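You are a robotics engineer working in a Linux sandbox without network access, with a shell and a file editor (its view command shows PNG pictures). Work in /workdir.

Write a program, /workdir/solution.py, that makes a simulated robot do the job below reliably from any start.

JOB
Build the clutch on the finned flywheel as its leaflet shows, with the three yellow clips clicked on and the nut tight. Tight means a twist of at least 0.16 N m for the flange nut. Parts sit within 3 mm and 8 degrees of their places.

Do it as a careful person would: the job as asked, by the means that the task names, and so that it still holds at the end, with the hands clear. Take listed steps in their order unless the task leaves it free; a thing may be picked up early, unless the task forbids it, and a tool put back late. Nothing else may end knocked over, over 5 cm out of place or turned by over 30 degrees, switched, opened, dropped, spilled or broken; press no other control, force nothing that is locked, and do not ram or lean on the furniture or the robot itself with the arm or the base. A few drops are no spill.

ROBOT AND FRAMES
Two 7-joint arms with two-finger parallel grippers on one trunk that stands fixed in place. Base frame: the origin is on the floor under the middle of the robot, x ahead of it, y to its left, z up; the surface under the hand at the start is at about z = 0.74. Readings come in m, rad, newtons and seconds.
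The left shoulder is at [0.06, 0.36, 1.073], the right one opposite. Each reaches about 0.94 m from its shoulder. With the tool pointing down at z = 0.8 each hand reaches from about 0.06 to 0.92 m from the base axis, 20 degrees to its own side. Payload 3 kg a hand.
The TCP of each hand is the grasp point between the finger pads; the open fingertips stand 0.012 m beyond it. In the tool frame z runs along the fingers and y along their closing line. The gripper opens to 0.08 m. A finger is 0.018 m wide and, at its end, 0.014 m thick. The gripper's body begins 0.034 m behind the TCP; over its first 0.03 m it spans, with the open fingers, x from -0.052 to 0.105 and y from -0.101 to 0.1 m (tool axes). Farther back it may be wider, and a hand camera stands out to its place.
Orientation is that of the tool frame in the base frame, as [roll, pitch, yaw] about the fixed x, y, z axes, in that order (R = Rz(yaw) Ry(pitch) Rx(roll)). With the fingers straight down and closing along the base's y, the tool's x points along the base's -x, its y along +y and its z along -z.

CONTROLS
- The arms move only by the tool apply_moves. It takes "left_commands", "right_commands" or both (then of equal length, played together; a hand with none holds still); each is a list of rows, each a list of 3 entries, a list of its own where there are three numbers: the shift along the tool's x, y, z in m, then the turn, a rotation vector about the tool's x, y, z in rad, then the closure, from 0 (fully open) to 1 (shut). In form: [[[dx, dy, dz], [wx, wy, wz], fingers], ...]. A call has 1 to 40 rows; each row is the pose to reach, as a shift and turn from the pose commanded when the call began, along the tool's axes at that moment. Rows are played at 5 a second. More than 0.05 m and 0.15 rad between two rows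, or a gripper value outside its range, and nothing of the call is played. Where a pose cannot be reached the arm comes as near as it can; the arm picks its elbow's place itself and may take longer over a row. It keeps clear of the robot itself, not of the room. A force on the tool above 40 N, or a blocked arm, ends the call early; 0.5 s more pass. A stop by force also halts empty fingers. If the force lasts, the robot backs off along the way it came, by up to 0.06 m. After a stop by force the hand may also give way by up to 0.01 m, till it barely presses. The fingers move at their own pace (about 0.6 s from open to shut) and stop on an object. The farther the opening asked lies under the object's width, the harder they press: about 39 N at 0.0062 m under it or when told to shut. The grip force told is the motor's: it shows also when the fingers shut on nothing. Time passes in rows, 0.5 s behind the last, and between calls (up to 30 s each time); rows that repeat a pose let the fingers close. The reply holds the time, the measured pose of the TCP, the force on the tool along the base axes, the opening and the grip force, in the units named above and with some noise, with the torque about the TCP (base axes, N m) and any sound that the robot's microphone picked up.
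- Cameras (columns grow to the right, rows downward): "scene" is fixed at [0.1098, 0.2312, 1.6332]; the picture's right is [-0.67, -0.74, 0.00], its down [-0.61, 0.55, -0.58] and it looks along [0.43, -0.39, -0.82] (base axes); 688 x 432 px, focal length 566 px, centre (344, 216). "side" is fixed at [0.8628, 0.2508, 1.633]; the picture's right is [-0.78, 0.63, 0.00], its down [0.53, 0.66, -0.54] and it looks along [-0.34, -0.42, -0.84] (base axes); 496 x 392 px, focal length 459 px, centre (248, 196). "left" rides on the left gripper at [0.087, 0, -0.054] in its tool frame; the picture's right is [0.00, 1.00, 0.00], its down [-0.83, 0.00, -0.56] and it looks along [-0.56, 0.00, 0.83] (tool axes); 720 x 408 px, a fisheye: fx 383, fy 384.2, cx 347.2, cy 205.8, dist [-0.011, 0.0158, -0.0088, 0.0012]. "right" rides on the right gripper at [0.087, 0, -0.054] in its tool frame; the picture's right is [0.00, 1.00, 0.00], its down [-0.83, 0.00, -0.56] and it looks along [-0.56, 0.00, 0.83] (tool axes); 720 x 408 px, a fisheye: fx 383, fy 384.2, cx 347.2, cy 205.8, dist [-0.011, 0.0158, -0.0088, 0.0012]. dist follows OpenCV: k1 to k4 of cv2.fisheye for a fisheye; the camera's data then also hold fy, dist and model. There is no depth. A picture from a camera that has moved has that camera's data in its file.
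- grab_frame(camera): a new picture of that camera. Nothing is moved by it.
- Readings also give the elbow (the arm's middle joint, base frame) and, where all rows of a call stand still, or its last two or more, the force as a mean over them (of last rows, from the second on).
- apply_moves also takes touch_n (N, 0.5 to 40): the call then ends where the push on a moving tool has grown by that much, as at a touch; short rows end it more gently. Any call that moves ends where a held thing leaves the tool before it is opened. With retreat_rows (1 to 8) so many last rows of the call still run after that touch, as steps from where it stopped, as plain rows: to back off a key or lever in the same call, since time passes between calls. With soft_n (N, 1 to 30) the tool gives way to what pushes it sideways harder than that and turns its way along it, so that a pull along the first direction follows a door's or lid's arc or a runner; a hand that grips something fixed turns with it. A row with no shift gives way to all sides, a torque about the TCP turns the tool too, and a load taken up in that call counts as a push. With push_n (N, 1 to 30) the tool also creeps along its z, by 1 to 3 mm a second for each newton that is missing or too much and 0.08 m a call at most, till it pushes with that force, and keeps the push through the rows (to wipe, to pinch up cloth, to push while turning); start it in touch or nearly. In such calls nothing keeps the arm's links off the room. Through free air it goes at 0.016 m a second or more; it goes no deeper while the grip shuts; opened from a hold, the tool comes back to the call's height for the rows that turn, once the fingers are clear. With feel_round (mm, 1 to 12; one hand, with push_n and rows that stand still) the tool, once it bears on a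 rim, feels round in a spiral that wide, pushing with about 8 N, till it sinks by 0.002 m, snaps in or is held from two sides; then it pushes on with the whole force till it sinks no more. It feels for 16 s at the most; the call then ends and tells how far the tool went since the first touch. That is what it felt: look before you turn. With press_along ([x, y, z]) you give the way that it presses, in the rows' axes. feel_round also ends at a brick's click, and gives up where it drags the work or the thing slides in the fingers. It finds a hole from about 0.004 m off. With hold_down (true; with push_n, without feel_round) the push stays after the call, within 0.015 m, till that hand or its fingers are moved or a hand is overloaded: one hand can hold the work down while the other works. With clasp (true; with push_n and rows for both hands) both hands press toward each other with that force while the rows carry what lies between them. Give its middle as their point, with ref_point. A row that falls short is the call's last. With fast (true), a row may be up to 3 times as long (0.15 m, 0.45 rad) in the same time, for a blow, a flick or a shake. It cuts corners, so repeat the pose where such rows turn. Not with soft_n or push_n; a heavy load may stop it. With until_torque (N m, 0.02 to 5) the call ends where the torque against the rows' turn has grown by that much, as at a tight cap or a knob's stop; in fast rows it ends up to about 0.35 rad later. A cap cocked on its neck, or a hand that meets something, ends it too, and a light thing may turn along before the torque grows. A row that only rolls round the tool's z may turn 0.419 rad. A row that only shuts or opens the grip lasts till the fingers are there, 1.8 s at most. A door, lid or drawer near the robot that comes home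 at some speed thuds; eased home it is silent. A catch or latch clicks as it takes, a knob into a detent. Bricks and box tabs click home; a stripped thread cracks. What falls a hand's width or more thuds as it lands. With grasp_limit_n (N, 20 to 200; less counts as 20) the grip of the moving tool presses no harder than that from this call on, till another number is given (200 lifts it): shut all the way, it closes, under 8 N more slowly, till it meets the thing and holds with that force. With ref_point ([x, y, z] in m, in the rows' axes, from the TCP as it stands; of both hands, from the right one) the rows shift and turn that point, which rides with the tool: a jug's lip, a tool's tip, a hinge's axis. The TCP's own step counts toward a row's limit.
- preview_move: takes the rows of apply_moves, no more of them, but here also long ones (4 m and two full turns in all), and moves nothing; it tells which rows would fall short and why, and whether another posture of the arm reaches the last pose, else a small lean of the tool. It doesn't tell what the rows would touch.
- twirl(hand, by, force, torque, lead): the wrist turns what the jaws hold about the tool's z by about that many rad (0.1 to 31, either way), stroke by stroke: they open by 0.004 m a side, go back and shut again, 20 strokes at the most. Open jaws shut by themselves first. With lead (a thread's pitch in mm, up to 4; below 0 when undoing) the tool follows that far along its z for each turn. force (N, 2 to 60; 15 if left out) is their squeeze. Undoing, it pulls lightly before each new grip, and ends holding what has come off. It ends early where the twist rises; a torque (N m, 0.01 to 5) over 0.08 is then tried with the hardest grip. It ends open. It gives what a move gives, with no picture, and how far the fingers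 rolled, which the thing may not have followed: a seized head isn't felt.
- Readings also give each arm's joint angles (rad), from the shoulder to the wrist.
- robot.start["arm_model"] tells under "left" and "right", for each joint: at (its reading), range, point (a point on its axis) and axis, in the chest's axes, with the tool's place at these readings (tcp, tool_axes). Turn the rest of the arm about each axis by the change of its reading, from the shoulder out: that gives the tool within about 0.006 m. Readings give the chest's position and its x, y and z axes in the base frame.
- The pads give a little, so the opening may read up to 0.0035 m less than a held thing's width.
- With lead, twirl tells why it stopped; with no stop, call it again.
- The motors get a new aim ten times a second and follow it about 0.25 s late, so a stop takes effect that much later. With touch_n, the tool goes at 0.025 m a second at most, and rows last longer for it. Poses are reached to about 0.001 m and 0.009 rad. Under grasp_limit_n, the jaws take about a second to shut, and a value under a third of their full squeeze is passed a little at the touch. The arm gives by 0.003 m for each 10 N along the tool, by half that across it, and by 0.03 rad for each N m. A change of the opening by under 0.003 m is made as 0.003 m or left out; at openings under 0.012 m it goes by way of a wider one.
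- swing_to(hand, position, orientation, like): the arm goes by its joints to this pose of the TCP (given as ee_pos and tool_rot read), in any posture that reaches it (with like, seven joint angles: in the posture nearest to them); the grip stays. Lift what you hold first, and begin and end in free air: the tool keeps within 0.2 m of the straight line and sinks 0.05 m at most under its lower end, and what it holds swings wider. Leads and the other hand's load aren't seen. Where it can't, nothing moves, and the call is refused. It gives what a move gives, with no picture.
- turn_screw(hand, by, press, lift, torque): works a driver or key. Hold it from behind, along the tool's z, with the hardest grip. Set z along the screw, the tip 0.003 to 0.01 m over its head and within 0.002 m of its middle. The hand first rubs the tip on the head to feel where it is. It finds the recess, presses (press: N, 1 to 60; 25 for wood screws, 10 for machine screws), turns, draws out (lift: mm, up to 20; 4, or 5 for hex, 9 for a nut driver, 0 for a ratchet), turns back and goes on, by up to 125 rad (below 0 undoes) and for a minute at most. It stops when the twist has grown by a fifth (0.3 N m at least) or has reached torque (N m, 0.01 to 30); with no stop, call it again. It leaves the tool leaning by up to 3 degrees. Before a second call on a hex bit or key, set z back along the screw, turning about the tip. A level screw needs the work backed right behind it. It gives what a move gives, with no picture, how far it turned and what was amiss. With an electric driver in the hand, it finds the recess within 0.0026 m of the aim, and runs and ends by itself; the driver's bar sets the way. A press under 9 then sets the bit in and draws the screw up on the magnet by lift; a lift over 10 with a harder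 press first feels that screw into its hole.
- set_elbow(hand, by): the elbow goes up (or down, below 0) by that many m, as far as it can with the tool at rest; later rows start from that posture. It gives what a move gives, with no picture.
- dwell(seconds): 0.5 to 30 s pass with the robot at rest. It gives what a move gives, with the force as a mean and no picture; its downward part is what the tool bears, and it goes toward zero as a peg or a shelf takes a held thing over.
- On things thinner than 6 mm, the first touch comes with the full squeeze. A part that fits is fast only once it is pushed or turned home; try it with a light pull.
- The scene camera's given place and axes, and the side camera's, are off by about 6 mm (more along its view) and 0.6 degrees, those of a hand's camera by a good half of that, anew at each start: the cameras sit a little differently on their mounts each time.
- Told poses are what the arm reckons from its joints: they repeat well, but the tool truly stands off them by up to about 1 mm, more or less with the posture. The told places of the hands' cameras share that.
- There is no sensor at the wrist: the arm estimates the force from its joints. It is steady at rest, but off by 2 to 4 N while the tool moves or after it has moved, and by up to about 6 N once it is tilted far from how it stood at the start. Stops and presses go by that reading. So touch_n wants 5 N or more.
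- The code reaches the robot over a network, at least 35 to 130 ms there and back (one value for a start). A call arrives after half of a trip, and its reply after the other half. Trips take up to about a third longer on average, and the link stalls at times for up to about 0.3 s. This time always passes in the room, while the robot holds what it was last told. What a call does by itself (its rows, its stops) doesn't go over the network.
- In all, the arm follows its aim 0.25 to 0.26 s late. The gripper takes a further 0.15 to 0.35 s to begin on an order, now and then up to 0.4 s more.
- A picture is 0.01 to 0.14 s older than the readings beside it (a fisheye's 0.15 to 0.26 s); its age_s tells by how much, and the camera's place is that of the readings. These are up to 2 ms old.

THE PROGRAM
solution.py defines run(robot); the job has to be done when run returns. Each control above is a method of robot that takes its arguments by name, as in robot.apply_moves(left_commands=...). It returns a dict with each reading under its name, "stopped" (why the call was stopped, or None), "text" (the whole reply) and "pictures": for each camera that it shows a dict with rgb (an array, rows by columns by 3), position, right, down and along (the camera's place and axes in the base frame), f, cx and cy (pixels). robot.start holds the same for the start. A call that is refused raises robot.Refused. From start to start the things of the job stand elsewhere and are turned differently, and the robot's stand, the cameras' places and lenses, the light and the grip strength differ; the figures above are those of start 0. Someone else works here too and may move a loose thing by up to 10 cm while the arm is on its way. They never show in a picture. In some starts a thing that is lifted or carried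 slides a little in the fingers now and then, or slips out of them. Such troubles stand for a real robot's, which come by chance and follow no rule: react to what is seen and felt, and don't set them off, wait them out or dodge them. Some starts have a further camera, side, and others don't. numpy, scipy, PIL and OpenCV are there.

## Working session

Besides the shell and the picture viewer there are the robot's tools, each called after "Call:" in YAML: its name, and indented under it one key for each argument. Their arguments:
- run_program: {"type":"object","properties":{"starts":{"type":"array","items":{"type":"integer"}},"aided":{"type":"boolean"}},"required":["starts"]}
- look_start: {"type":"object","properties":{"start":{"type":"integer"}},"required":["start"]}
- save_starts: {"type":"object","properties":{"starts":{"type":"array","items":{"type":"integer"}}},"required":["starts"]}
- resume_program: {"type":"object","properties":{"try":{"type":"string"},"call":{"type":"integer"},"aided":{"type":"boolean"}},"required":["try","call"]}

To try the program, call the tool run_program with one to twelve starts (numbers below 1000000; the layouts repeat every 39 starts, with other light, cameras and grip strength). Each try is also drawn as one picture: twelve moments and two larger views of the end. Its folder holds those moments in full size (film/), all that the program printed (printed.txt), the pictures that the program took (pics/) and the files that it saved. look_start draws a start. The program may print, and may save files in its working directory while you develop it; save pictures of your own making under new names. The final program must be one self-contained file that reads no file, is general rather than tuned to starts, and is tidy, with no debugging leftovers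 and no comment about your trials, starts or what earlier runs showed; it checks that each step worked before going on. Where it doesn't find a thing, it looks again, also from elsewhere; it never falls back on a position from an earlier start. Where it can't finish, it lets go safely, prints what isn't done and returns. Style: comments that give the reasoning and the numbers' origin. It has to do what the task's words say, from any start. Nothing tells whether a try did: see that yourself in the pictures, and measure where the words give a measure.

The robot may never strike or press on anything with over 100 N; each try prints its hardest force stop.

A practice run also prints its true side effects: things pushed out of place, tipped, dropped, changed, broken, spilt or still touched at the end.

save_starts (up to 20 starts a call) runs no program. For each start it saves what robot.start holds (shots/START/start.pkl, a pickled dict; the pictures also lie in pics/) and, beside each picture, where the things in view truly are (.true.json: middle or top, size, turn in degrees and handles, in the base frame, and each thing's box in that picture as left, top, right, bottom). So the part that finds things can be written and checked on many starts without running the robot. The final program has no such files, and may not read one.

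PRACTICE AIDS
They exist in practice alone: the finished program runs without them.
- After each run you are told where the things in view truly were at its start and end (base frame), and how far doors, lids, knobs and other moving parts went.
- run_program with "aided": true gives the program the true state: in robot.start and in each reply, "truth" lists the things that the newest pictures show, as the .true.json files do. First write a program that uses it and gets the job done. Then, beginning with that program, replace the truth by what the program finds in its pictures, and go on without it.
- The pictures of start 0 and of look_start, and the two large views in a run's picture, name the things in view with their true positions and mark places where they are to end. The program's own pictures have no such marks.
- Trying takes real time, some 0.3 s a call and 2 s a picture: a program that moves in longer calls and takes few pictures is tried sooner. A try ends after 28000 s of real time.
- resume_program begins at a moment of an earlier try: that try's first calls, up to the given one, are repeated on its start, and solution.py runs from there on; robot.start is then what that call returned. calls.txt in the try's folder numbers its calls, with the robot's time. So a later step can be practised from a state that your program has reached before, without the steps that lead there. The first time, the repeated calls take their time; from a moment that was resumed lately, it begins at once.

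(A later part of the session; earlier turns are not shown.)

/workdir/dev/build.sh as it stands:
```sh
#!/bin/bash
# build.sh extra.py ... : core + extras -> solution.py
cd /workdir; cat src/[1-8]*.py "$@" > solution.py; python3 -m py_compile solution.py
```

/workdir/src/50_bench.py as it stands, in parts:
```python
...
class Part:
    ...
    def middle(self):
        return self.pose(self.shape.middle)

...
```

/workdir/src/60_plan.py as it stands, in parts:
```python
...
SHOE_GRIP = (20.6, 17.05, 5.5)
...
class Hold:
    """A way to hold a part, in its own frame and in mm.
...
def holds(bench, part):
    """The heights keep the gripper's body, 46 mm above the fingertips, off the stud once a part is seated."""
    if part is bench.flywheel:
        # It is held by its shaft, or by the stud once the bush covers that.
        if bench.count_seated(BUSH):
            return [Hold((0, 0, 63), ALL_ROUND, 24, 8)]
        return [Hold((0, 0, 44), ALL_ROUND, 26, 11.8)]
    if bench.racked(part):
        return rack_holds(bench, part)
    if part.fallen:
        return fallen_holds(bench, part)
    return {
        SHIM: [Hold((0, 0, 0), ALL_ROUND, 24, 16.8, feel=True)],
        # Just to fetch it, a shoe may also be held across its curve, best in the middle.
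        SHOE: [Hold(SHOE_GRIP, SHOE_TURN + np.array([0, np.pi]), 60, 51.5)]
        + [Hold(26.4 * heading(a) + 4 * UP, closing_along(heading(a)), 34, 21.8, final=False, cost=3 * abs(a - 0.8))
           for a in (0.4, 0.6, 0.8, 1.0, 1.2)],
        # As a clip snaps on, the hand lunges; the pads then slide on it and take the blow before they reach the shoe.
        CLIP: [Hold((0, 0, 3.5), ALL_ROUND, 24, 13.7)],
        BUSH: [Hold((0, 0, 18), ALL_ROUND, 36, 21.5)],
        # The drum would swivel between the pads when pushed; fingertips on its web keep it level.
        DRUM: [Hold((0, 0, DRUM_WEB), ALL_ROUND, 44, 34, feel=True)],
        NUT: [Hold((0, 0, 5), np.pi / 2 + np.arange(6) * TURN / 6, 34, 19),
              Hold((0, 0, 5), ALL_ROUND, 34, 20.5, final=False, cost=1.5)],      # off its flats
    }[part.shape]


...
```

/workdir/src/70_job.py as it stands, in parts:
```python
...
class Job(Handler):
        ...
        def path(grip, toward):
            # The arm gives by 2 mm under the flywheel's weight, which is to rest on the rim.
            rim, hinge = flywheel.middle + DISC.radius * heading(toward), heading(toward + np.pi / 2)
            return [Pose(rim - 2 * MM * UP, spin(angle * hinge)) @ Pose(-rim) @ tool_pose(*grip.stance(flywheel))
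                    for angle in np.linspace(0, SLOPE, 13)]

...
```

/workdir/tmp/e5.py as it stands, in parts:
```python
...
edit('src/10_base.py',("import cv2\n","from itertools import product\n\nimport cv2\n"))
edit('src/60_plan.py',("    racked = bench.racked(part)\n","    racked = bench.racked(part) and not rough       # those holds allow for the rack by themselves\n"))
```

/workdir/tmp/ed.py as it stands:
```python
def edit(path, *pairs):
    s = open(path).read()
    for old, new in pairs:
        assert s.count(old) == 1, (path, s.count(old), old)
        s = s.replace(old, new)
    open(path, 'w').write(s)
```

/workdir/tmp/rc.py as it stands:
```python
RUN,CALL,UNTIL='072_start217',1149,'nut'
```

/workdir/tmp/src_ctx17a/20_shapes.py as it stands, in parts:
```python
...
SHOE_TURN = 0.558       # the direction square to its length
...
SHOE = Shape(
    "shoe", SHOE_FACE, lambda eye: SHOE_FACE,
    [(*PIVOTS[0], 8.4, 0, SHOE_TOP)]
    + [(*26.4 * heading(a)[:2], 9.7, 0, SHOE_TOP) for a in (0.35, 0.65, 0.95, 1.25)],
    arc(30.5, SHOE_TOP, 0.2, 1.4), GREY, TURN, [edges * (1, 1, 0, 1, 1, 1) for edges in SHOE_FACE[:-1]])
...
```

```bash
cd /workdir && sed -n 480,920p src/70_job.py
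```

```text
        """A point between the flywheel and the robot's middle, near which parts are put down."""
        return (self.bench.flywheel.middle + (0.5, -0.1 if self.worker is self.hands[1] else 0.1, 0)) / 2

    def prepare(self):
        """Find everything, see that a hand can work all round the flywheel, and measure that closely."""
        bench = self.bench
        self.survey()
        if any(map(bench.missing, KIT)):
            self.survey(again=True)
        self.look_at_shims()
        self.find_fallen()
        flywheel = bench.flywheel
        for part in bench.loose:        # a drum that has fallen onto the flywheel hides it, and cannot be tipped off
            if part.shape is DRUM and apart(part.middle, flywheel.middle) < DISC.radius + DRUM.radius / 2:
                self.fetch(part, self.staging(), lambda drum: True)
        by_nearness = sorted(self.hands, key=lambda h: apart(h.shoulder, flywheel.middle) - 0.1 * (h is self.worker))
        able = [hand for hand in by_nearness if can_work(bench, hand, flywheel.middle)]
        self.worker = hand = (able or by_nearness)[0]
        if not able or self.flywheel_in_the_way():
            self.move_flywheel(flywheel.middle)
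        self.use(hand)
        hand.set_jaws(WIDE)
        # A first picture from higher up finds the flywheel. Three more, from all round, calibrate the camera.
        views = []
        for i, turn in enumerate((-0.7,) if hand in self.calibrated else (-0.7, -2.1, 0.7, 2.1)):
            yaw = hand.mid_yaw(flywheel.middle) - hand.out * turn
            self.travel(hand, flywheel.middle + (0.1 + 0.04 * (i == 0)) * UP + 0.015 * heading(yaw), yaw)
            views.append(hand.look())
            if i == 0:
                self.locate_flywheel(views[0])
        if hand not in self.calibrated:
            flywheel.pose = calibrate(hand, views, flywheel.shape, flywheel.pose)
            if match(views, flywheel.shape, flywheel.pose) < 0.55:
                raise Trouble("the pictures of the flywheel do not agree")
            bench.set_level(flywheel.pose.pos[2])
            self.calibrated.append(hand)

    def flywheel_in_the_way(self):
        return any(in_the_way(self.bench, part, self.hands) is self.bench.flywheel for part in self.bench.loose)

    def move_flywheel(self, near):
        """Take it to a place that stays good even if it is set down 10 mm off."""
        def suits(flywheel):
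            return can_work(self.bench, self.worker, flywheel.middle + (0.01, 0, 0)) and not self.flywheel_in_the_way()

        self.examine(self.bench.flywheel, self.grip_to_fetch(self.bench.flywheel))
        self.fetch(self.bench.flywheel, near, suits)

    def grip_to_fetch(self, part):
        return fetching_grip(self.bench, part, sorted(self.hands, key=lambda hand: hand is not self.worker))

    def fetch(self, part, near, suits):
        """Move a part that has been examined, with either hand and leaning if need be."""
        grip = self.grip_to_fetch(part)
        if not grip:
            raise Trouble(f"no hand can get at the {part.shape.name}")
        self.take(part, grip)
        self.put_down(grip.hand, near, suits)

    def mount(self, shape):
        """Get one more part of this kind onto the flywheel, or at least nearer to it."""
        bench, hand = self.bench, self.worker
        parts = [part for part in bench.loose if part.shape is shape]
        for other in self.hands:
            other.snapped = False
        self.moves += 1
        if self.moves % 12 == 0:        # even a part on its head and out of reach takes only half as many
            raise Trouble("moving parts about does not help")
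        if bench.missing(shape):
            # It may have fallen onto the flywheel: onto a seat, or else beside one.
            if any(self.make_sure(shape, seat) for seat in free_seats(bench, shape)):
                return
            bench.ghosts.clear()        # or a closer look may have missed it
            self.tip_flywheel()
            raise Trouble(f"a {shape.name} was not to be seen on the table")
        part = min(parts, key=lambda p: (not straight_on(bench, p, hand), apart(p.middle, bench.flywheel.middle)))
        plan = straight_on(bench, part, hand)
        self.examine(part, plan[0] if plan else self.grip_to_fetch(part))
        plan = straight_on(bench, part, hand)       # the closer look may change it
        if not plan:
            other = in_the_way(bench, part, self.hands)
            if other is bench.flywheel:
                return self.move_flywheel(other.middle)
            if other:
                self.examine(other, self.grip_to_fetch(other))
            return self.fetch(other or part, self.staging(), lambda p: straight_on(bench, p, hand))
        grip, seat = plan
        self.take(part, grip)
        try:
            self.put_on(part, seat)
        except Slid as slid:
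            print(f"Putting it back, as {slid}.")
            bench.note(pending=None)
            self.put_down(hand, self.staging(), lambda p: straight_on(bench, p, hand))

    def put_on(self, part, seat):
        """Each kind of part has its own way in, which returns False where the part lands on the pin's tip instead."""
        bench, hand, shape = self.bench, self.worker, part.shape
        insert = {SHIM: self.drop_shim, SHOE: self.lower_shoe, CLIP: self.click_clip,
                  BUSH: self.lower_bush, DRUM: self.lower_drum, NUT: self.start_nut}[shape]
        # The yaw is chosen once: so low, a turn to another one would sweep the fingers through the shaft.
        hand.load.yaw = seat_yaw(bench, shape, seat, hand.load.grip)[1]
        self.bring_over(seat)
        if not any(insert(self.line_up(seat)) for _ in range(2)):
            raise Trouble(f"the {shape.name} would not go on")
        bench.loose.remove(part)
        self.release(hand, hand.opening + 8 * MM)
        bench.note(pending=(shape, seat))
        if not self.make_sure(shape, seat):
            raise Trouble(f"the {shape.name} is not on its seat")

    def tip_flywheel(self):
        """Tip it over its rim, so that what lies loose on it slides off. Seated parts stay on their pins.

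        It is tipped along the jaws' closing line; across that line it would only swivel between the pads.
        """
        bench, hand, flywheel = self.bench, self.worker, self.bench.flywheel
        obstacles = bench.obstacles(flywheel)

        def path(grip, toward):
            # The arm gives by 2 mm under the flywheel's weight, which is to rest on the rim.
            rim, hinge = flywheel.middle + DISC.radius * heading(toward), heading(toward + np.pi / 2)
            return [Pose(rim - 2 * MM * UP, spin(angle * hinge)) @ Pose(-rim) @ tool_pose(*grip.stance(flywheel))
                    for angle in np.linspace(0, SLOPE, 13)]

        def rate(cost, grip, toward):
            # What slides off lands 25 mm beyond the rim. It gets by best where no pivot pin stands.
            poses, landing = path(grip, toward), flywheel.middle + (DISC.radius + 0.025) * heading(toward)
            if (np.linalg.norm(bench.bare - landing, axis=1).min() > 0.02
                    or min(hand.room(obstacles, pose, grip.hold.width) for pose in poses[::3]) < 5 * MM
                    or np.linalg.norm(hand.wrist(poses[-1]) - hand.shoulder) > REACH
                    or not hand.can_follow(hand.posture(*grip.stance(flywheel)), poses)):
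                return np.inf
            return (cost + abs(wrap(toward - flywheel.yaw - 1.7, TURN / 3))
                    + 100 * max(0.04 - np.linalg.norm((obstacles - landing)[:, :2], axis=1).min(), 0)
                    + sum(2 + 2 * np.cos(toward - earlier) for earlier in self.tipped))

        plans = [(cost, grip, grip.stance(flywheel)[1] + side)
                 for cost, grip in grips(bench, flywheel, [hand]) for side in (np.pi / 2, -np.pi / 2)]
        rated = [(rate(*plan), *plan[1:]) for plan in plans]
        cost, grip, toward = min(rated, key=lambda plan: plan[0], default=[np.inf] * 3)
        if cost == np.inf:
            return self.move_flywheel(self.staging())
        self.take(flywheel, grip)
        self.tipped.append(toward)
        poses = path(grip, toward)
        self.go(hand, poses[0].pos + 2 * MM * UP, pace=0.005)
        hand.pass_through(poses + poses[-1:] * 4 + poses[::-1])
        self.check(hand, poses[0].pos)
        self.release(hand, grip.opening)

    def measure_flywheel(self, view):
        """It stands loose, and each part that goes on may shift it by a millimetre or two."""
        flywheel, shape = self.bench.flywheel, self.bench.flywheel.shape
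        start = Pose.flat(np.append(flywheel.middle[:2], self.bench.level), flywheel.yaw)
        flywheel.pose = fit([view], shape, start, spread(2, 0.2, 0, 0.03), (8, 5, 3, 2, 2))
        if match([view], shape, flywheel.pose) < 0.45:
            self.locate_flywheel(view)
            if self.worker.load and abs(wrap(flywheel.yaw - start.yaw)) > 0.15:
                raise Trouble("the flywheel has been turned")

    def aim(self, seat):
        """The TCP's place with the load on its seat, its place with the load 3 mm over the pin or stud, and the yaw."""
        load, target = self.worker.load, self.bench.flywheel.pose @ seat
        shape, yaw = load.part.shape, load.yaw
        if shape is SHOE:       # it turns a little as the jaws close, and has to meet two pins
            yaw += wrap(target.yaw - (Pose(axes=tool_axes(yaw)) @ load.held).yaw)
        goal = load.tcp_for(target.pos, yaw)
        top = PIVOT_TOP if shape in (SHIM, SHOE, CLIP) else STUD_TOP
        return goal, np.append(goal[:2], self.bench.level + (top + 3) * MM + load.hang(0.0)), yaw

    def bring_over(self, seat):
        """Carry the load to beside the flywheel, see there whether it has slid, and go in to above its seat."""
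        bench, hand = self.bench, self.worker
        shape, centre = hand.load.part.shape, bench.flywheel.middle
        middle = (bench.flywheel.pose @ seat)(shape.middle)
        outward = heading(bearing((middle if shape in (SHIM, SHOE, CLIP) else hand.pos) - centre))
        _, above, yaw = self.aim(seat)
        beside = self.carry(hand, above + (beside_flywheel(shape) - apart(middle, centre)) * outward + 2 * MM * UP, yaw)
        bench.pending = (shape, seat)       # should it slip out from here on, it may well land on its seat
        if beside:
            view = hand.look()
            self.measure_load(hand, view)
            if shape is not DRUM:       # which may hide it from here
                self.measure_flywheel(view)
            _, above, yaw = self.aim(seat)
            self.rise(hand, above[2] + 4 * MM)
            self.go(hand, np.append(above[:2], hand.pos[2]), yaw, pace=0.012)
        else:
            self.travel(hand, above, yaw)

    def line_up(self, seat):
        """Bring the load exactly over the pin or stud that it goes onto. Returns the TCP's place once it is seated.

        Part and flywheel are measured in the same picture, so that what is left of the camera's error cancels.
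        """
        hand = self.worker
        self.rise(hand, self.aim(seat)[1][2])
        for _ in range(4):
            view = hand.look()
            self.measure_load(hand, view)
            self.measure_flywheel(view)
            goal, above, yaw = self.aim(seat)
            # Only a picture from just above the pin counts. 0.012 rad is 0.35 mm at a shoe's guide pin.
            low = hand.pos[2] < above[2] + 6 * MM
            if low and apart(goal, hand.pos) < 0.4 * MM and abs(yaw - hand.yaw) < 0.012:
                break
            if not low or apart(goal, hand.pos) > 1.5 * MM or abs(yaw - hand.yaw) > 0.008:
                self.go(hand, np.append(goal[:2], max(hand.pos[2], above[2])), yaw)
            if not low:
                self.go(hand, above, pace=0.005, touch_n=8)
            hand.settle(above)
        return goal

    def lower(self, pos, pace=0.002, touch_n=6):
        """Go down to pos till something is felt; returns by how much the hand stays above it."""
        self.worker.move(np.append(self.worker.pos[:2], pos[2]), pace=pace, touch_n=touch_n)
        self.check_load(self.worker)
        return self.worker.pos[2] - pos[2]

    def drop_shim(self, goal):
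        # The shim falls the rest of the way down its pivot.
        self.lower((self.bench.level + OVER_GUIDES + TIP) * UP, touch_n=9)
        return self.worker.pos[2] - goal[2] < (PIVOT_TOP - DISC_TOP - 1.5) * MM

    def lower_shoe(self, goal):
        # 2.5 mm above its seat the gripper's body is still 3 mm clear of the stud.
        # The pivot's chamfer guides it the last half millimetre, which takes some 6 N.
        short = self.lower(goal + 2.5 * MM * UP, touch_n=13)
        if short > 1.5 * MM:
            self.worker.ease()
        # A fingertip that meets the next shoe stops it 5 mm short, but on both its pins; the guide pin's tip, 7 mm.
        return short < 5.8 * MM

    def click_clip(self, goal):
        hand = self.worker
        # It meets its pin 3.5 mm above the seat, and snaps on at 25 N or less.
        if self.lower(goal, 0.001, 5) > 5 * MM:
            return False
        for force in (28, 32):
            if not hand.snapped:
                hand.press_slowly(force)
        return True

    def lower_bush(self, goal):
        hand = self.worker
        # The shaft's shoulder would stop it 30 mm above its seat. Once past that, it may be a push fit.
        if self.lower(goal, 0.003, 10) > 26 * MM:
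            return False
        hand.press(20, 10)
        hand.ease()
        return True

    def lower_drum(self, goal):
        hand = self.worker
        # Its bore meets the bush 18 mm above the seat, and may be a push fit on it.
        if self.lower(goal, 0.003) > 21 * MM:
            return False
        hand.press(28, 16)
        hand.ease()
        return True

    def start_nut(self, goal):
        # The stud's tip enters it by 3 mm before the thread begins, 7.5 mm above the seat.
        # Where it catches on the tip's chamfer, a firmer push guides it in.
        if self.lower(goal, 0.001, 5) > 8.7 * MM and self.lower(goal, 0.001, 11) > 9.5 * MM:
            return False
        self.worker.roll(STROKE, LEAD * STROKE)
        return True

    def find_on_seat(self, shape, seat, yaw=None):
        """The pose, on the flywheel, of a part that is on its seat or has stuck on its way down to it; else None.

        yaw is the turn of a nut or drum, if that is known.
        """
        view, flywheel = self.worker.look(), self.bench.flywheel
        self.measure_flywheel(view)
        behind, poses = (assembly(self.bench.seated), flywheel.pose), []
        for height in np.arange(0, SHAFT_TOP - COLLAR_TOP + 1 if shape is BUSH else PIVOT_TOP - DISC_TOP, 2) * MM:
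            pose = flywheel.pose @ seat.nudged(np.r_[height * UP, 0, 0, 0])
            if shape in (DRUM, NUT):
                pose = turn_to_match([view], shape, pose) if yaw is None else Pose.flat(pose.pos, yaw)
            poses.append(fit([view], shape, pose, spread(0.3, 2, 0.02, 0.05 * bool(shape.period)), behind=behind))
            if shape is SHIM and height:        # it may have jammed aslant on its pin
                poses += [fit([view], shape, Pose(pose.pos, spin(0.5 * heading(way))), spread(0.3, 2, 0.15),
                              behind=behind) for way in ALL_ROUND[::3]]
        pose = likeliest([view], shape, poses, behind)
        if believed(view, shape, pose, 0.6, behind):
            return flywheel.pose.inverse() @ pose

    def make_sure(self, shape, seat):
        """See that the part is home, else bring it home; then note it there."""
        bench, hand = self.bench, self.worker
        self.use(hand)
        # A clip that has not clicked stands only 2 mm proud. Unless it was heard to snap, it is pushed once more.
        unsure = shape is CLIP and not hand.snapped
        for attempt in range(4):        # each further look is from another side
            yaw = hand.mid_yaw(bench.flywheel.middle) + STROKE / 2 if shape is NUT else hand.yaw
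            if attempt:
                yaw += 0.7 * np.sign(hand.mid_yaw(bench.flywheel.middle) - yaw)
            self.travel(hand, bench.flywheel.middle + 0.11 * UP + 0.015 * heading(yaw), yaw)
            found = self.find_on_seat(shape, seat)
            if not found and attempt:
                bench.note(pending=None)
                if shape is NUT:
                    self.clear_stud()
                return False
            if not found:
                continue
            if shape is NUT:
                found = self.screw_down(found, seat)
            # A part gets half of the 8 degrees allowed, and 2 mm of the 3, as a height is measured to a millimetre.
            home = found.pos[2] - seat.pos[2] < 2 * MM and found.tilt < 0.07 and not unsure
            home |= shape is CLIP and hand.snapped
            # A shim that hangs lower on its pin than the fingertips can follow is taken down by the shoe.
            if home or shape is NUT or shape is SHIM and found.pos[2] < OVER_GUIDES:
                bench.note(seated=(shape, Pose.flat(np.append(found.pos[:2], seat.pos[2]), found.yaw)))
                self.moves = 0
                return True
            self.push_home(shape, found)
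            # If there is still no snap, another clip may be the loose one: the flywheel's thirds look alike.
            for other, there in bench.seated:
                if unsure and other is CLIP and not hand.snapped:
                    self.push_home(CLIP, there)
            unsure = False
        raise Trouble(f"the {shape.name} does not go home")

    def push_home(self, shape, found):
        """Push with the fingertips on a part that stands proud of its seat."""
        bench, hand = self.bench, self.worker
        # Where the fingertips go, and how far apart: astride of a hub or a pin, else shut on top.
        point, opening = {DRUM: ((0, 0, DRUM_WEB), 40), BUSH: ((0, 0, BUSH_FLANGE), 23), SHIM: ((0, 0, 8), 12),
                          CLIP: ((0, 0, CLIP_TOP), 0), SHOE: ((*27 * heading(0.7)[:2], SHOE_TOP), 0)}[shape]
        tips = (bench.flywheel.pose @ Pose.flat(found.pos, found.yaw))(np.array(point) * MM)
        yaw = hand.yaw + np.pi / 2 if shape in (DRUM, BUSH) else bearing(bench.flywheel.middle - tips)
        hand.set_jaws(opening * MM)
        self.travel(hand, tips, hand.wound(yaw, tips))
        self.lower(tips + TIP * UP, 0.004)
        if shape is SHIM:
            self.drop_shim(tips)
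        elif shape is CLIP:
            hand.press_slowly(30)
        else:
            hand.press(28 if shape is DRUM else 15, 14)
            hand.ease()
        self.release(hand, 30 * MM + opening * MM)

    def clear_stud(self):
        """A nut that is not seen square on the stud may sit cocked on its tip. If the jaws meet it, take it off."""
        hand, nut = self.worker, Part(NUT, Pose(self.bench.flywheel.middle + (STUD_TOP - 5) * MM * UP))
        grip = Grip(hand, Hold((0, 0, 3), [], 44, 19), hand.mid_yaw(nut.middle) - STROKE / 2, 0.0)
        pos, yaw, _ = grip.stance(nut)
        hand.set_jaws(grip.opening)
        self.travel(hand, pos, yaw)
        self.lower(pos, 0.004)
        hand.set_jaws(0.0)
        if hand.opening < 14 * MM:      # the bare stud
            return self.release(hand, grip.opening)
        hand.roll(-STROKE, -LEAD * STROKE)
        hand.load = Load(nut, grip, hand.pose.inverse() @ nut.pose)
        hand.load.width = min(hand.opening, 19 * MM)        # it may yet turn its flats to the jaws
        raise Trouble("the nut sat cocked on the stud")

    def screw_down(self, nut, seat):
        """Turn the nut stroke by stroke till it is tight. Poses are on the flywheel."""
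        bench, hand = self.bench, self.worker
        hand.set_jaws(30 * MM)
        idle = []
        for _ in range(18):         # its 7.5 mm take 9 strokes
            top_yaw, there = hand.mid_yaw(bench.flywheel.middle) + STROKE / 2, bench.flywheel.pose @ nut
            yaw = top_yaw + wrap(there.yaw + np.pi / 2 - top_yaw, TURN / 6)
            self.go(hand, there.pos + (5 * MM + TIP) * UP, yaw, pace=0.005)
            self.grip_nut()
            idle.append(hand.torque[2])
            if nut.pos[2] - seat.pos[2] > 2.5 * MM:     # a stroke is 0.83 mm, so this one cannot bring it home
                hand.roll(STROKE, LEAD * STROKE)
            elif self.pull_tight(np.median(idle)):
                self.release(hand, 30 * MM)
                return nut
            hand.set_jaws(30 * MM)
            # What is left of a push would sink the fingertips onto the drum's hub as they turn back.
            hand.roll(np.round((hand.yaw - top_yaw) / (TURN / 6)) * TURN / 6, -4 * MM)
            nut = self.find_on_seat(NUT, seat, hand.yaw + np.pi / 2)
            if not nut:
                raise Trouble("the nut is not to be seen on the stud")
        raise Trouble("the nut does not get tight")

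    def grip_nut(self):
        """Shut the jaws on the flats. Off them, their width tells how far to turn, but not which way."""
        hand = self.worker
        for way in (1, -1, -1, 1, 1, -1):
            hand.set_jaws(0.0)
            width = hand.opening / MM + 0.5         # what the pads give
            if 17 < width < 19.7:
                return
            hand.set_jaws(30 * MM)
            hand.roll(way * np.interp(width, (19, 21, 21.4), (0, 0.25, 0.5)))       # its corners are rounded
        raise Trouble("the jaws do not meet the nut's flats")

    def pull_tight(self, idle):
        """One more stroke; True if it took enough twist. idle is what the torque reads with no load.

        The flywheel stands loose and turns along at 0.1 N m. Pushed onto the table with 16 N it holds
        about 0.35 N m, and its slipping then keeps the thread from harm. The torque's reading is off by up to
        0.3 N m, so it counts only if the pictures show that the flywheel did slip in a last, slow turn,
        or if the nut has pried the jaws apart: for a millimetre, that takes their squeeze times 8.5 mm.
        """
        hand, width = self.worker, self.worker.opening
        hand.roll(STROKE - 0.3, step=0.13, wait=6, push_n=16, until_torque=0.3)
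        before = self.locate_by_drum(hand.look())
        if hand.opening < 15 * MM:
            raise Trouble("the nut has left the fingers")
        hand.roll(0.25, step=0.03, wait=6, push_n=16)
        twist = hand.torque[2] - idle
        pried = hand.opening > width + MM and hand.squeeze * 8.5 * MM > TIGHT
        hand.roll(-0.01)
        hand.ease()
        after = self.locate_by_drum(hand.look())
        # The drum's holes show its turn to 0.01 rad. The pads and the arm take up to half of the hand's turn.
        slipped = bool(before and after) and wrap(before.yaw - after.yaw, DRUM.period) > 0.09
        return twist > TIGHT and (slipped or pried)


def run(robot):
    """Build the clutch, or say what is not done; either way end with the hands empty and clear."""
    job = Job(robot)
    try:
        job.build()
        print("The clutch is built.")
    except (Trouble, robot.Refused) as trouble:
        job.let_go()
        missing = [f"{len(seats) - job.bench.count_seated(shape)} x {shape.name}"
                   for shape, seats in SEATS.items() if job.bench.count_seated(shape) < len(seats)]
        print(f"Given up, as {trouble}. Not done: {', '.join(missing)}.")
    for hand in job.hands:
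        try:
            job.park(hand)
        except (Trouble, robot.Refused) as trouble:
            print(f"While drawing back: {trouble}.")
```

```bash
cd /workdir && python3 - <<'E'
import sys; sys.path.insert(0,'tmp')
from ed import edit
edit('src/60_plan.py',
("""        # Just to fetch it, a shoe may also be held across its curve, best in the middle.
        SHOE: [Hold(SHOE_GRIP, SHOE_TURN + np.array([0, np.pi]), 60, 51.5)]
""","""        # Just to fetch it, a shoe is held more safely across its curve, best in the middle.
        SHOE: [Hold(SHOE_GRIP, SHOE_TURN + np.array([0, np.pi]), 60, 51.5, cost=5)]
"""))
E
cat src/50_bench.py; cat tmp/d5.py
```

```text
# ---------------------------------------------------------------------------
# What stands where
# ---------------------------------------------------------------------------

TABLE = 0.74            # about; measured more closely at the flywheel
CELL = 5 * MM           # of the map of heights
TALL = 0.45             # height given to a wall: above the wrist at any work pose
KIT = {DRUM: 1, BUSH: 1, SHOE: 3, NUT: 1, CLIP: 3, SHIM: 3}


class Part:
    """A shape and where it was last measured to be."""

    def __init__(self, shape, pose):
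        self.shape, self.pose = shape, pose
        self.axis = UP          # where its axis pointed when a hand last let go of it

    @property
    def middle(self):
        return self.pose(self.shape.middle)

    @property
    def yaw(self):
        return self.pose.yaw if self.shape.period and not self.fallen else 0.0

    @property
    def fallen(self):
        """Whether it has fallen over, or leans on something at least as high as the rack's base."""
        return self.pose.tilt > min(UPRIGHT, 2.5 * MM / self.shape.radius)

    def rims(self):
        return np.vstack(corners(self.shape, self.pose))

    def hide_in(self, view):
        for points in corners(self.shape, self.pose):
            view.cover(points)


def on_table(shape):
    """The doubt in the pose of a part whose height is known."""
    return spread(3, 0.1, 0, 0.05 * bool(shape.period))


def share_coloured(view, points, colour):
    """The share of these points that the picture shows in this colour; hidden ones count half."""
    pixels = view.project(points)
    return view.tinted(pixels, colour).sum() / ((len(points) + view.shows(pixels).sum()) / 2)


def coloured(view, shape, pose):
    """Whether the part's top shows its colour; glare or a neighbour may take half of it."""
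    return share_coloured(view, pose(shape.skin), shape.colour) > 0.45


def believed(view, shape, pose, least, behind=None):
    """Whether the part is there. Glare can wash a colour out, so a very good match is believed without it."""
    return match([view], shape, pose, behind) > (least if coloured(view, shape, pose) else 0.85)


def find(views, shape, level):
    """The likeliest poses of a part in pictures from on high, best first."""
    seen = []
    for view in views:
        # From 0.3 m up, the picture is sharp enough within 0.24 m of this point.
        ahead = view.camera.pos + 0.13 * heading(bearing(view.camera.axes[:, 2]))
        for score, pose in search(view, shape, np.append(ahead[:2], level), 0.24, max(MM, shape.radius / 30), 10):
            pose = fit([view], shape, pose, spread(2, turn=0.05), (3, 2, 2))
            # The leaflet shows the same parts, but not with wood round them. The drum may have the flywheel under it.
            around = arc(shape.radius / MM + (22 if shape is DRUM else 8), 0)[:, :3] + pose(shape.middle)
            if coloured(view, shape, pose) and share_coloured(view, around, WOOD) > 0.2:
                seen.append((score * match([view], shape, pose), pose))
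    # A part scores 0.6 or more, a shim 0.5 and a laden flywheel 0.35; things that only look like them, less.
    poses, least = [], {SHIM: 0.38, DISC: 0.3}.get(shape, 0.52)
    for merit, pose in sorted(seen, key=lambda s: -s[0]):
        if merit > least and all(apart(pose(shape.middle), p(shape.middle)) > max(shape.radius, 0.014) for p in poses):
            poses.append(pose)
    return poses


def stand_clip(views, place):
    """The pose of a clip that stands here on one of its ends. Its outline is the same either way; the bore tells."""
    bore = moved(arc(4.1, CLIP_TOP), Pose(place))
    bore_up = np.mean([~np.isnan(view.misses(bore, 3)[0]) for view in views]) > 0.6
    return Pose(place) @ CLIP_FLIPPED if bore_up else Pose(place)


def odd_points(views, centre, half, cell, known):
    """Points just above the table at which something, but none of the known parts, hides the wood.

    A bright part mirrors the wood in its lower faces. So several heights are tried, and one picture in four may differ.
    """
    offsets, points = np.arange(-half, half, cell), []
    for height in (4, 11, 18):
        grid = centre + np.stack(np.meshgrid(offsets, offsets, height * MM), axis=-1)[:, :, 0]
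        shown = wood = 0
        for view in views:
            pixels = view.project(grid)
            shown, wood = shown + view.shows(pixels), wood + view.wooden(pixels)
        odd = (shown > 1) & (wood <= shown / 4)
        for part in known:
            odd &= np.linalg.norm((grid - part.middle)[..., :2], axis=2) > part.shape.radius * (part.shape is not RACK)
        points.append(grid[odd])
    return np.vstack(points)


def shake(views, shape, pose):
    """A fit may settle with only some of the edges right. So it is begun anew 3 mm or 0.25 rad off, in every way."""
    centre = Pose(shape.middle + shape.height / 2 * UP)
    for _ in range(3):
        starts = [(pose @ centre).nudged(way * step) @ centre.inverse()
                  for step in spread(3, 3, 0.25, 0.25) for way in (1, -1)]
        poses = [fit(views, shape, start, spread(3, 3, 0.12, 0.15), (9, 5, 3, 2)) for start in starts]
        pose = max([pose] + poses, key=lambda p: evidence(views, shape, p))
    return pose


def convincing(views, part):
    """Among so many attitudes, one fits by chance in some picture; a part that is there fits in all that show it."""
    found = [hits([view], part.shape, part.pose) for view in views]
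    shares = [some.mean() for some in found if len(some) >= 15]
    inside = np.vstack([0.75 * rims + 0.25 * rims.mean(axis=0) for rims in corners(part.shape, part.pose)])
    # Wood in deep shade comes close to bronze.
    tinted = any(share_coloured(view, inside, part.shape.colour) > 0.4 > share_coloured(view, inside, SHADED_WOOD)
                 for view in views)
    # A shoe may show only its lining's colour. Its edges then have to make up for that: chance gives 180 at best.
    return len(shares) > 1 and min(shares) > 0.5 and (tinted or evidence(views, part.shape, part.pose) > 230)


def find_any_way(views, shape, spot):
    """The part as it lies at this spot, whichever way up, and how well it matches: 0 if it is not there."""
    # Upright, leaning on something, on either side (a flange tips it to 1.85 rad) or on its head.
    # The drum is too broad to turn over in so short a fall.
    tilts = {SHIM: np.arange(4) * 0.5, DRUM: np.arange(6) * 0.3}.get(shape, (0, 0.6, 1.57, 1.85, np.pi, -1.57))
    starts = []
    for tilt in tilts:
        for yaw in np.arange(24 if shape.period or 0 < tilt < np.pi else 1) * TURN / 24:
            # The shoe is tilted about its length; for the other parts one axis is as good as another.
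            part = Part(shape, Pose(axes=spin(yaw * UP) @ spin(tilt * heading(SHOE_TURN + np.pi / 2))))
            low, high = part.rims().min(axis=0), part.rims().max(axis=0)
            starts.append(Pose(spot - (low + high * (1, 1, 0)) / (2, 2, 1), part.pose.axes))
    # The spot may be off by a third of the part's radius, and a mm is about 3 px.
    size = max(shape.radius / MM, 14)
    reaches = [reach for reach in (40, 24, 14, 9, 5, 3, 2) if reach <= size]
    poses = [fit(views, shape, start, spread(0.3 * size, 1.5, 0.12, 0.15), reaches) for start in starts]
    if shape is DRUM:
        # From so far off, a fit is easily led astray. So its web is also sought, in the picture that faces that best.
        webs = [web for start in starts
                for web in search(min(views, key=lambda view: view.camera.axes[:, 2] @ start.axes[:, 2]),
                                  DRUM, start.pos, 0.04, 1.5 * MM, 2, start.axes)]
        poses += [fit(views, DRUM, start, spread(4, 4, 0.12, 0.15), reaches[2:])
                  for _, start in sorted(webs, key=lambda web: -web[0])[:20]]
    pose = shake(views, shape, max(poses, key=lambda p: evidence(views, shape, p)))
    merit = match(views, shape, pose) * convincing(views, Part(shape, pose))
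    # A part that stands within 2 mm of the table's height stands squarely on it.
    foot = pose(shape.middle + shape.height / 2 * UP) - shape.height / 2 * UP
    if standing := abs(foot[2] - spot[2]) < 2 * MM:
        foot[2] = spot[2]
    if shape is CLIP and abs(pose.axes[2, 2]) > 0.95:
        pose = stand_clip(views, foot)
    elif pose.tilt < UPRIGHT and standing:
        pose = Pose.flat(foot, pose.yaw * bool(shape.period)) @ Pose(-shape.middle)
    return Part(shape, pose), merit


def find_rack(views, near):
    """Wood on wood shows faintly, and one side of a rib passes for the other; so all places along it are tried."""
    starts = [fit(views, RACK, pose, on_table(RACK))
              for view in views for _, pose in search(view, RACK, near, 0.075, 0.7 * MM, 2)]
    poses = sorted((start @ Pose((x * MM, 0, 0)) for start in starts for x in range(-58, 59, 2)),
                   key=lambda p: -match(views, RACK, p))[:8]
    pose = likeliest(views, RACK, [fit(views, RACK, p, on_table(RACK)) for p in poses])
    if pose is None or match(views, RACK, pose) < 0.35:
        raise Trouble("the shims' rack is not to be seen")
    return Part(RACK, pose)


class Bench:
    """The table with the kit on it, and whatever else stands in the hands' way."""

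    def __init__(self):
        self.level = TABLE
        self.flywheel, self.rack, self.loose = None, None, []
        self.seated = []                    # (shape, pose on the flywheel)
        self.pending = None                 # the same for a part that is not yet known to be home
        self.spots = []                     # places where something unknown has come to lie
        self.usual = None                   # the points that hid the wood when the kit was still complete
        self.ghosts = []                    # (shape, place) where a closer look showed no such part
        self.top = None                     # the table top, less what stands on it and is not of the kit
        self.mishaps = []                   # (hand, position, yaw) of grips that failed
        self.fixtures = np.zeros((0, 3))    # points on the walls, the leaflet and other people's things
        self.bare = np.zeros((0, 3))        # points well inside the table top

    def parts(self):
        return [part for part in [self.flywheel, self.rack] + self.loose if part]

    def obstacles(self, *but):
        return np.vstack([self.fixtures] + [part.rims() for part in self.parts() if part not in but])

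    def count_seated(self, shape):
        return sum(s is shape for s, _ in self.seated)

    def missing(self, shape):
        return self.count_seated(shape) + sum(part.shape is shape for part in self.loose) < KIT[shape]

    def on_top(self, point):
        """Whether a point lies on the table top, as that was mapped with the kit complete."""
        return self.top is None or self.top.query(point[:2])[0] < 6 * MM

    def set_level(self, level):
        """The parts go along, as the camera looks aslant: 1 mm wrong in height puts a held part 1.3 mm off its pin."""
        for part in self.parts()[1:]:
            part.pose = Pose((level - self.level) * UP) @ part.pose
        self.level = level

    def note(self, seated=None, pending=None):
        """Keep the flywheel's shape up to date with what is on it."""
        self.seated += [seated] * bool(seated)
        self.pending = pending
        self.flywheel.shape = assembly(self.seated, pending)

    def odd_spots(self, views, centre, half, cell, known):
        """Places where something unknown, of a part's size, has come to lie; nearest first."""
        points = odd_points(views, centre, half, cell, known)
        if self.usual:      # else a part at the foot of a wall would merge with that
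            points = points[self.usual.query(points)[0] > 4 * MM]
        cells = tuple(np.round((points - centre + half)[:, :2].T / cell).astype(int))
        odd = np.zeros([int(2 * half / cell) + 2] * 2, bool)
        odd[cells] = True
        labels = ndimage.label(odd)[0]
        # A shim on its edge hides 25 square mm, the drum 5300.
        areas = np.bincount(labels.ravel()) * (cell / MM) ** 2
        spots = [centre + np.append(np.argwhere(labels == i).mean(axis=0) * cell - half, 0)
                 for i in range(1, len(areas)) if 15 < areas[i] < 8000]
        return sorted(filter(self.on_top, spots), key=lambda spot: apart(spot, centre))

    def add(self, part):
        """Take in a part that was so far mapped as something unknown."""
        self.loose.append(part)
        # The map blurs a part by some 20 mm. What is far higher than any part stays, as it must be a wall.
        close = spatial.KDTree(part.rims()[:, :2]).query(self.fixtures[:, :2])[0] < 0.025
        self.fixtures = self.fixtures[~close | (self.fixtures[:, 2] > self.level + 0.07)]

    def over_rack(self, points):
        """Whether any of these points lies within the rack's outline."""
        return bool(self.rack) and (abs(self.rack.pose.inverse()(points)[..., :2]) < (0.062, 0.014)).all(axis=-1).any()

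    def racked(self, part):
        return part.shape is SHIM and self.over_rack(part.middle)

    def off_rib(self, point):
        """How far along the rack a point lies from the middle of the nearest rib, in mm."""
        return min((self.rack.pose.inverse()(point)[0] / MM - rib for rib in RIBS), key=abs)

    def find_rest(self, views, shim):
        """How a shim lies: flat on the table, the rack or a rib, or leaning on a rib at 35 degrees."""
        poses = []
        for height, tilt in ((0, 0), (RACK_TOP, 0), (RIB_TOP, 0), (10.5, 0.6), (10.5, -0.6)):
            centre = np.append(shim.middle[:2], self.level + height * MM)
            for _, pose in search(views[0], SHIM, centre, 0.015, 0.4 * MM, 2):
                pose = Pose(pose.pos, spin(tilt * self.rack.pose.axes[:, 1]))
                poses.append(fit(views, SHIM, pose, spread(3, 0.5, 0.1 * bool(tilt))))
                poses[-1].pos[2] = centre[2]
        return max(poses, key=lambda p: match(views, SHIM, fit(views, SHIM, p, spread(1, 1))), default=shim.pose)

    def find_flywheel(self, views):
        """Its rim gives its place, and its pins or the parts on them its turn."""
        places = [pose.pos for pose in find(views, DISC, self.level) if self.on_top(pose.pos)][:2]
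        if self.count_seated(BUSH):
            # The drum hides much of the flywheel, and is then the better mark.
            places += [pose.pos - DRUM_SEAT * MM * UP for pose in find(views, DRUM, self.level + DRUM_SEAT * MM)[:1]]
        if not places:
            raise Trouble("the flywheel is not to be seen")

        def nearest(place):
            return sorted(views, key=lambda view: apart(view.tool.pos, place))[:3]

        place = max(places, key=lambda p: sum(match([view], DISC, fit([view], DISC, Pose(p), spread(1)))
                                              for view in nearest(p)))
        whole = assembly(self.seated, self.pending)
        return Part(whole, self.choose_third(nearest(place), turn_to_match(nearest(place), whole, Pose(place))))

    def choose_third(self, views, pose):
        """The flywheel's thirds look alike. Parts that only some of them bear tell them apart, else its last turn."""
        def merit(pose):
            seen = [believed(view, shape, fit([view], shape, pose @ seat, spread(1.5, turn=0.05)), 0.5)
                    for shape, seat in borne if sum(s is shape for s, _ in borne) < KIT[shape] for view in views]
            return sum(seen), -abs(wrap(pose.yaw - (self.flywheel or pose).yaw))

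        borne = self.seated + [self.pending] * bool(self.pending)
        return max((Pose.flat(pose.pos, pose.yaw + third) for third in THIRDS), key=merit)

    def take_in(self, views):
        """Find all parts anew. Each is then left out of the pictures, lest a hole in it pass for a small part."""
        self.flywheel, self.loose = self.find_flywheel(views), []
        for view in views:
            self.flywheel.hide_in(view)
        for shape in filter(self.missing, KIT):
            # A shim lies up to 15 mm above the table; it is sought at a height in between.
            for pose in find(views, shape, self.level + 11 * MM * (shape is SHIM)):
                part = Part(shape, pose)
                ghost = any(s is shape and apart(place, part.middle) < 0.008 for s, place in self.ghosts)
                if self.missing(shape) and self.on_top(part.middle) and not ghost:
                    self.loose.append(part)
                    for view in views:
                        part.hide_in(view)
        # This square holds all that a survey pictures.
        everywhere = (views, np.array([0.65, -0.12, self.level]), 0.55, 2.5 * MM, self.parts())
        self.spots = self.odd_spots(*everywhere)
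        top = self.map_out(views)
        if self.top is None and not any(map(self.missing, KIT)):
            self.top, self.usual = spatial.KDTree(top[:, :2]), spatial.KDTree(odd_points(*everywhere))

    def map_out(self, views):
        """Map the heights: a point in the air is free if some picture shows the table behind it. Returns the top."""
        grid = np.stack(np.meshgrid(np.arange(0.25, 1.15, CELL), np.arange(-0.8, 0.65, CELL), self.level,
                                    indexing="ij"), axis=-1)[:, :, 0]
        height = np.full(grid.shape[:2], TALL)
        for view in views:
            wood = abs(view.colour() - WOOD[0]) < WOOD[1]
            wood = cv2.erode(wood.astype(np.uint8) & view.clear, np.ones((3, 3), np.uint8))
            for rise in np.arange(0, 0.13, 0.01):
                free = view.sample(wood, view.project(grid + rise * UP), cv2.INTER_NEAREST) > 0
                height[free] = np.minimum(height[free], rise)
        for part in self.parts():       # these are known more closely by their shapes
            height[np.linalg.norm((grid - part.middle)[..., :2], axis=2) < part.shape.radius + 0.02] = 0
        height[(height < 0.015) & (ndimage.grey_opening(height, 3) == 0)] = 0       # specks in the grain
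        # The table top is the largest level patch. Where it ends to either side, a wall is assumed.
        patches = ndimage.label(ndimage.binary_opening(height == 0, np.ones((5, 5))))[0]
        top = patches == np.bincount(patches[patches > 0]).argmax()
        height[:, ~top.any(axis=0)] = TALL
        for j in np.flatnonzero(top.any(axis=0)):
            first, last = np.flatnonzero(top[:, j])[[0, -1]]
            # On the robot's side the table just ends. On the far side the leaflet leans back at 61 degrees.
            height[:first, j] = 0
            height[last:, j] = np.minimum(1.8 * (grid[last:, j, 0] - grid[last, j, 0]), TALL)
        # The tops and steep faces are kept as points 15 mm apart, the inside as posts too close for the gripper's body.
        foot = ndimage.minimum_filter(height, 3)
        foot[::12, ::12] = 0
        self.fixtures = np.vstack([(grid + (height - drop)[..., None] * UP)[(height - drop > foot) & (height > 0)]
                                   for drop in np.arange(0, TALL, 0.015)])
        self.bare = grid[::2, ::2][ndimage.binary_erosion(top, iterations=10)[::2, ::2]]        # 50 mm from all that
        return grid[top]
import re
exec(open('/workdir/dev/replay.py').read())
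cases=[]
for f in sorted(glob.glob('runs/0[6-7]*/log.txt')):
    L=open(f).read().split('\n'); seen=0
    for i,l in enumerate(L):
        if "study ['drum']" in l and seen<2:
            pics=[]; 
            for m in L[i+1:]:
                if 'look ->' in m: pics.append(int(re.search(r'pic (\d+)',m)[1]))
                if 'study ->' in m: break
            xy=np.array(re.findall(r'-?[0-9]+\.[0-9]*',l),float)[-2:]*MM
            if pics: cases.append((f[:-8],pics,xy,m.split('->')[1],'find_fallen' in L[i-1])); seen+=1

for run,pics,xy,res,onfw in cases[int(sys.argv[1])::2]:
    if 'None' in res and not (onfw and any(k in run for k in ('229','197','195','200'))): continue
    vs=run_views(run,pics); b=Bench(); b.level=vs[0].d['level']
    place=np.append(xy,b.level); t=time.time()
    if onfw: spots=[place + height * MM * UP for height in np.arange(DRUM_SEAT, SHAFT_TOP, 8)]
    else:
        others=[Part(assembly(vs[0].seated),vs[0].fw)]+[p for p in vs[0].loose if p.shape is not DRUM]
        for v in vs:
            for o in others: o.hide_in(v)
        spots=b.odd_spots(vs,place,0.07,MM,others)[:2]+[place]
    r=[find_any_way(vs,DRUM,s) for s in spots]; p=max(r,key=lambda x:x[1])[0].pose
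    print(run[5:],onfw,'off %.0f z %.0f t%.2f'%(apart(p.pos,place)/MM,(p.pos[2]-0.74)/MM,p.tilt),[round(float(x[1]),2) for x in r],'%.0fs'%(time.time()-t),'| was',res[6:48],flush=True)
```

```bash
cd /workdir && cat tmp/pat.py tmp/r4.py tmp/k1.py; echo "RUN,CALL,UNTIL='074_start229',644,'none'" > tmp/rc.py; dev/build.sh dev/trace.py tmp/pat.py tmp/rc.py tmp/r4.py; ls runs | tail -5
```

```text
PATIENCE = 9

exec(open('/workdir/dev/resume.py').read())
def run(robot):
    R=_Robot(robot); job=restore(R,RUN,CALL); b=job.bench
    m=job.mount
    def mount(shape):
        if shape.name==UNTIL: raise KeyboardInterrupt
        return m(shape)
    job.mount=mount
    try:
        job.last_held=min(job.hands,key=lambda h:h.pos[2]).pos
        job.let_go(); job.build(); print('built')
    except KeyboardInterrupt: print('reached',UNTIL)
    except Exception: log(traceback.format_exc()); builtins.print(traceback.format_exc()[-600:])

KINDS = dict(aside=0.1, flywheel=0.2, near=0.7)
WEIGHTS = [1,1,1,2,2,2,0.5,0.5,0.5,10,6,0.5]
074_start225
074_start226
074_start227
074_start228
074_start229
```

Call:
resume_program:
  try: "074_start229"
  call: 644

```text
start 229: the program ran to its end; ended at 1334 s after 366 calls; force stops 0; side effects: none; picture: runs/075_start229/film.png
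truly, at the start (base frame, m): finned flywheel middle [0.491, -0.025, 0.776], turned 21.0 degrees; copper shim middle [0.595, 0.086, 0.756], turned -90.0 degrees; clutch shoe middle [0.702, 0.093, 0.746], turned -161.0 degrees; copper shim middle [0.595, 0.04, 0.756], turned -90.0 degrees; clutch shoe middle [0.817, 0.169, 0.746], turned -62.0 degrees; copper shim middle [0.595, -0.006, 0.756], turned -90.0 degrees; clutch shoe middle [0.443, 0.08, 0.746], turned -99.0 degrees; bronze bush middle [0.714, 0.023, 0.756], turned -155.0 degrees; clutch drum middle [0.537, -0.266, 0.76], turned 145.0 degrees; pivot clip middle [0.643, -0.307, 0.744], turned 124.0 degrees; pivot clip middle [0.658, -0.146, 0.744], turned -16.0 degrees; pivot clip middle [0.777, -0.056, 0.744], turned 50.0 degrees; flange nut middle [0.729, -0.208, 0.747], turned -153.0 degrees; valve cap middle [0.595, 0.281, 0.751], turned -90.0 degrees; inlet strainer middle [0.68, 0.32, 0.766], turned -90.0 degrees; air chamber middle [0.76, 0.32, 0.777], turned -90.0 degrees
truly, at the end (base frame, m): finned flywheel middle [0.495, -0.032, 0.776], turned 4.0 degrees; clutch shoe middle [0.518, -0.027, 0.768], turned -27.0 degrees; clutch shoe middle [0.48, -0.014, 0.768], turned 93.0 degrees; clutch shoe middle [0.488, -0.054, 0.768], turned -146.0 degrees; bronze bush middle [0.495, -0.032, 0.786], turned -164.0 degrees; clutch drum middle [0.495, -0.033, 0.782], turned -177.0 degrees; pivot clip middle [0.493, -0.006, 0.778], turned -18.0 degrees; flange nut middle [0.495, -0.032, 0.809], turned -147.0 degrees; valve cap middle [0.595, 0.281, 0.751], turned -90.0 degrees; inlet strainer middle [0.68, 0.32, 0.766], turned -90.0 degrees; valve cap middle [0.595, 0.353, 0.751], turned -90.0 degrees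; clutch leaflet middle [0.924, -0.12, 0.873], turned -90.0 degrees; air chamber middle [0.76, 0.32, 0.777], turned -90.0 degrees
Setback 1: the drum has left the fingers.
built
```

```bash
cd /workdir && grep -v "route ->\|look ->\| \. [lr] " runs/075_start229/log.txt | cut -c1-170 | head -60; dev/build.sh dev/trace.py tmp/pat.py
```

```text
   1   805  prepare 
   1   805   survey {}
  41   848    map_out -> None
  41   848   survey -> fw [490.7 -24.4  -0.3] y116.0 t0.00; nut [ 728. -208.]
  41   848   survey {'again': True}
 108   920    map_out -> None
 108   920   survey -> fw [490.6 -24.2  -0.3] y126.0 t0.00; nut [ 727. -208.]
 108   920   look_at_shims -> [594.8  39.9  -0.4] y90.0 t0.00
 108   920   find_fallen spots [[506.0, -78.0], [596.0, 284.0], [684.0, 326.0], [768.0, 330.0], [596.0, 356.0], [592.0, 416.0]]
 108   920    study ['drum'] [490.6 -24.2]
 118   939       any_way drum [490.6 -24.2] [476.6 -25.5  88.7] y-126.8 t2.10 merit 0.00 m0.15
 118   939       any_way drum [490.6 -24.2] [491.9 -44.4  36.1] y-106.7 t0.59 merit 0.87 m0.87
 118   939       any_way drum [490.6 -24.2] [491.9 -44.4  36.1] y-106.7 t0.59 merit 0.86 m0.86
 118   939       any_way drum [490.6 -24.2] [489.  -34.1 100.7] y-40.4 t1.33 merit 0.00 m0.22
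 118   939       any_way drum [490.6 -24.2] [484.9 -23.8 109.8] y-58.3 t1.72 merit 0.00 m0.29
 118   939    study -> drum [491.9 -44.4  36.1] y-106.7 t0.59 ax [ 0.08 -0.55  0.83] 
 118   939   fetch drum
 118   939    take drum [491.9 -44.4  36.1] y-106.7 t0.59 left yaw -1.42 lean -0.30 feel 0
 131   985       refit drum [ 0.2  0.1 -0. ] m0.91
 132   987    put_down drum
 134   992     carry -> True
 141  1001    locate -> False drum [490.6 -24.2  21.7] y156.0 t0.00 m0.23 
 141  1001   locate_by_drum -> None
 141  1001   locate -> True flywheel [490.6 -25.8  -0.1] y110.0 t0.00 m0.75 
 141  1001  prepare -> left fw [490.6 -25.8  -0.1] y110.0 t0.00 m0.75 mount [ 1.1  0.3 -3.7]
 141  1001  mount ======== drum
 141  1001   examine drum [430.  190.   -0.3] y-51.8 t0.00 left yaw -0.64 lean 0.00 feel 1
 144  1005    locate -> True drum [435.6 183.4  -0.2] y-50.7 t0.00 m0.98 
 144  1005   take drum [435.6 183.4  -0.2] y-50.7 t0.00 left yaw -0.62 lean 0.00 feel 1
 155  1018      refit drum [ 0.5 -0.1 -0. ] m0.98
 157  1020  PRINT Setback 1: the drum has left the fingers.
 159  1023  prepare 
 159  1023   survey {}
 198  1064    map_out -> None
 198  1064   survey -> fw [490.8 -24.4  -0.3] y114.0 t0.00; drum [446. 151.]; nut [ 727. -208.]
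 198  1064   look_at_shims -> [594.8  39.9  -0.4] y90.0 t0.00
 198  1064   find_fallen spots [[596.0, 283.0], [1001.0, -362.0], [686.0, 330.0], [596.0, 356.0], [804.0, 383.0], [664.0, 408.0], [669.0, 415.0], [590.0, 414.0]]
 203  1077    locate -> False drum [490.8 -24.4  21.7] y144.0 t0.00 m0.23 
 203  1077   locate_by_drum -> None
 203  1077   locate -> True flywheel [490.8 -25.7  -0.2] y110.1 t0.00 m0.75 
 203  1077  prepare -> left fw [490.8 -25.7  -0.2] y110.1 t0.00 m0.75 mount [ 1.1  0.3 -3.7]
 203  1077  mount ======== drum
 203  1077   examine drum [445.5 151.2  -0.3] y12.2 t0.00 left yaw -0.57 lean 0.00 feel 1
 206  1081    locate -> True drum [444.6 150.6  -0.2] y12.0 t0.00 m0.96 
 206  1081   take drum [444.6 150.6  -0.2] y12.0 t0.00 left yaw -0.58 lean 0.00 feel 1
 218  1093      refit drum [ 0.2 -0.1 -0. ] m0.97
 220  1096   carry -> True
 222  1098     refit drum [-0.   0.  -0.1] m0.93
 222  1098   load drum [ 0.1 -0.1 36.2] shift [-0.   0.  -0.1] tilt 0.01 m0.93 
 223  1100   line_up 
 225  1101      refit drum [-0.  -0.  -0.1] m0.89
 225  1101    load drum [ 0.1 -0.1 36.2] shift [ 0. -0.  0.] tilt 0.01 m0.89 
 225  1101    measure_flywheel -> [490.6 -25.2  -0.1] y110.3 t0.00 m0.85
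 225  1101   line_up -> goal [490.7 -25.1  58.1] off [ 0.1  0.1 55.1]
 226  1105   lower -> 16.9
 231  1114   make_sure drum
 234  1116     measure_flywheel -> [491.2 -25.7  -0.1] y110.4 t0.00 m0.80
 234  1116    find_on_seat -> drum [-0.5 -0.   0.8] y-120.1 t0.00 m0.94 
 234  1116  mount ======== nut
 234  1116   examine nut [ 727.4 -207.5   -0.3] y25.0 t0.00 right yaw -0.09 lean 0.00 feel 0
```

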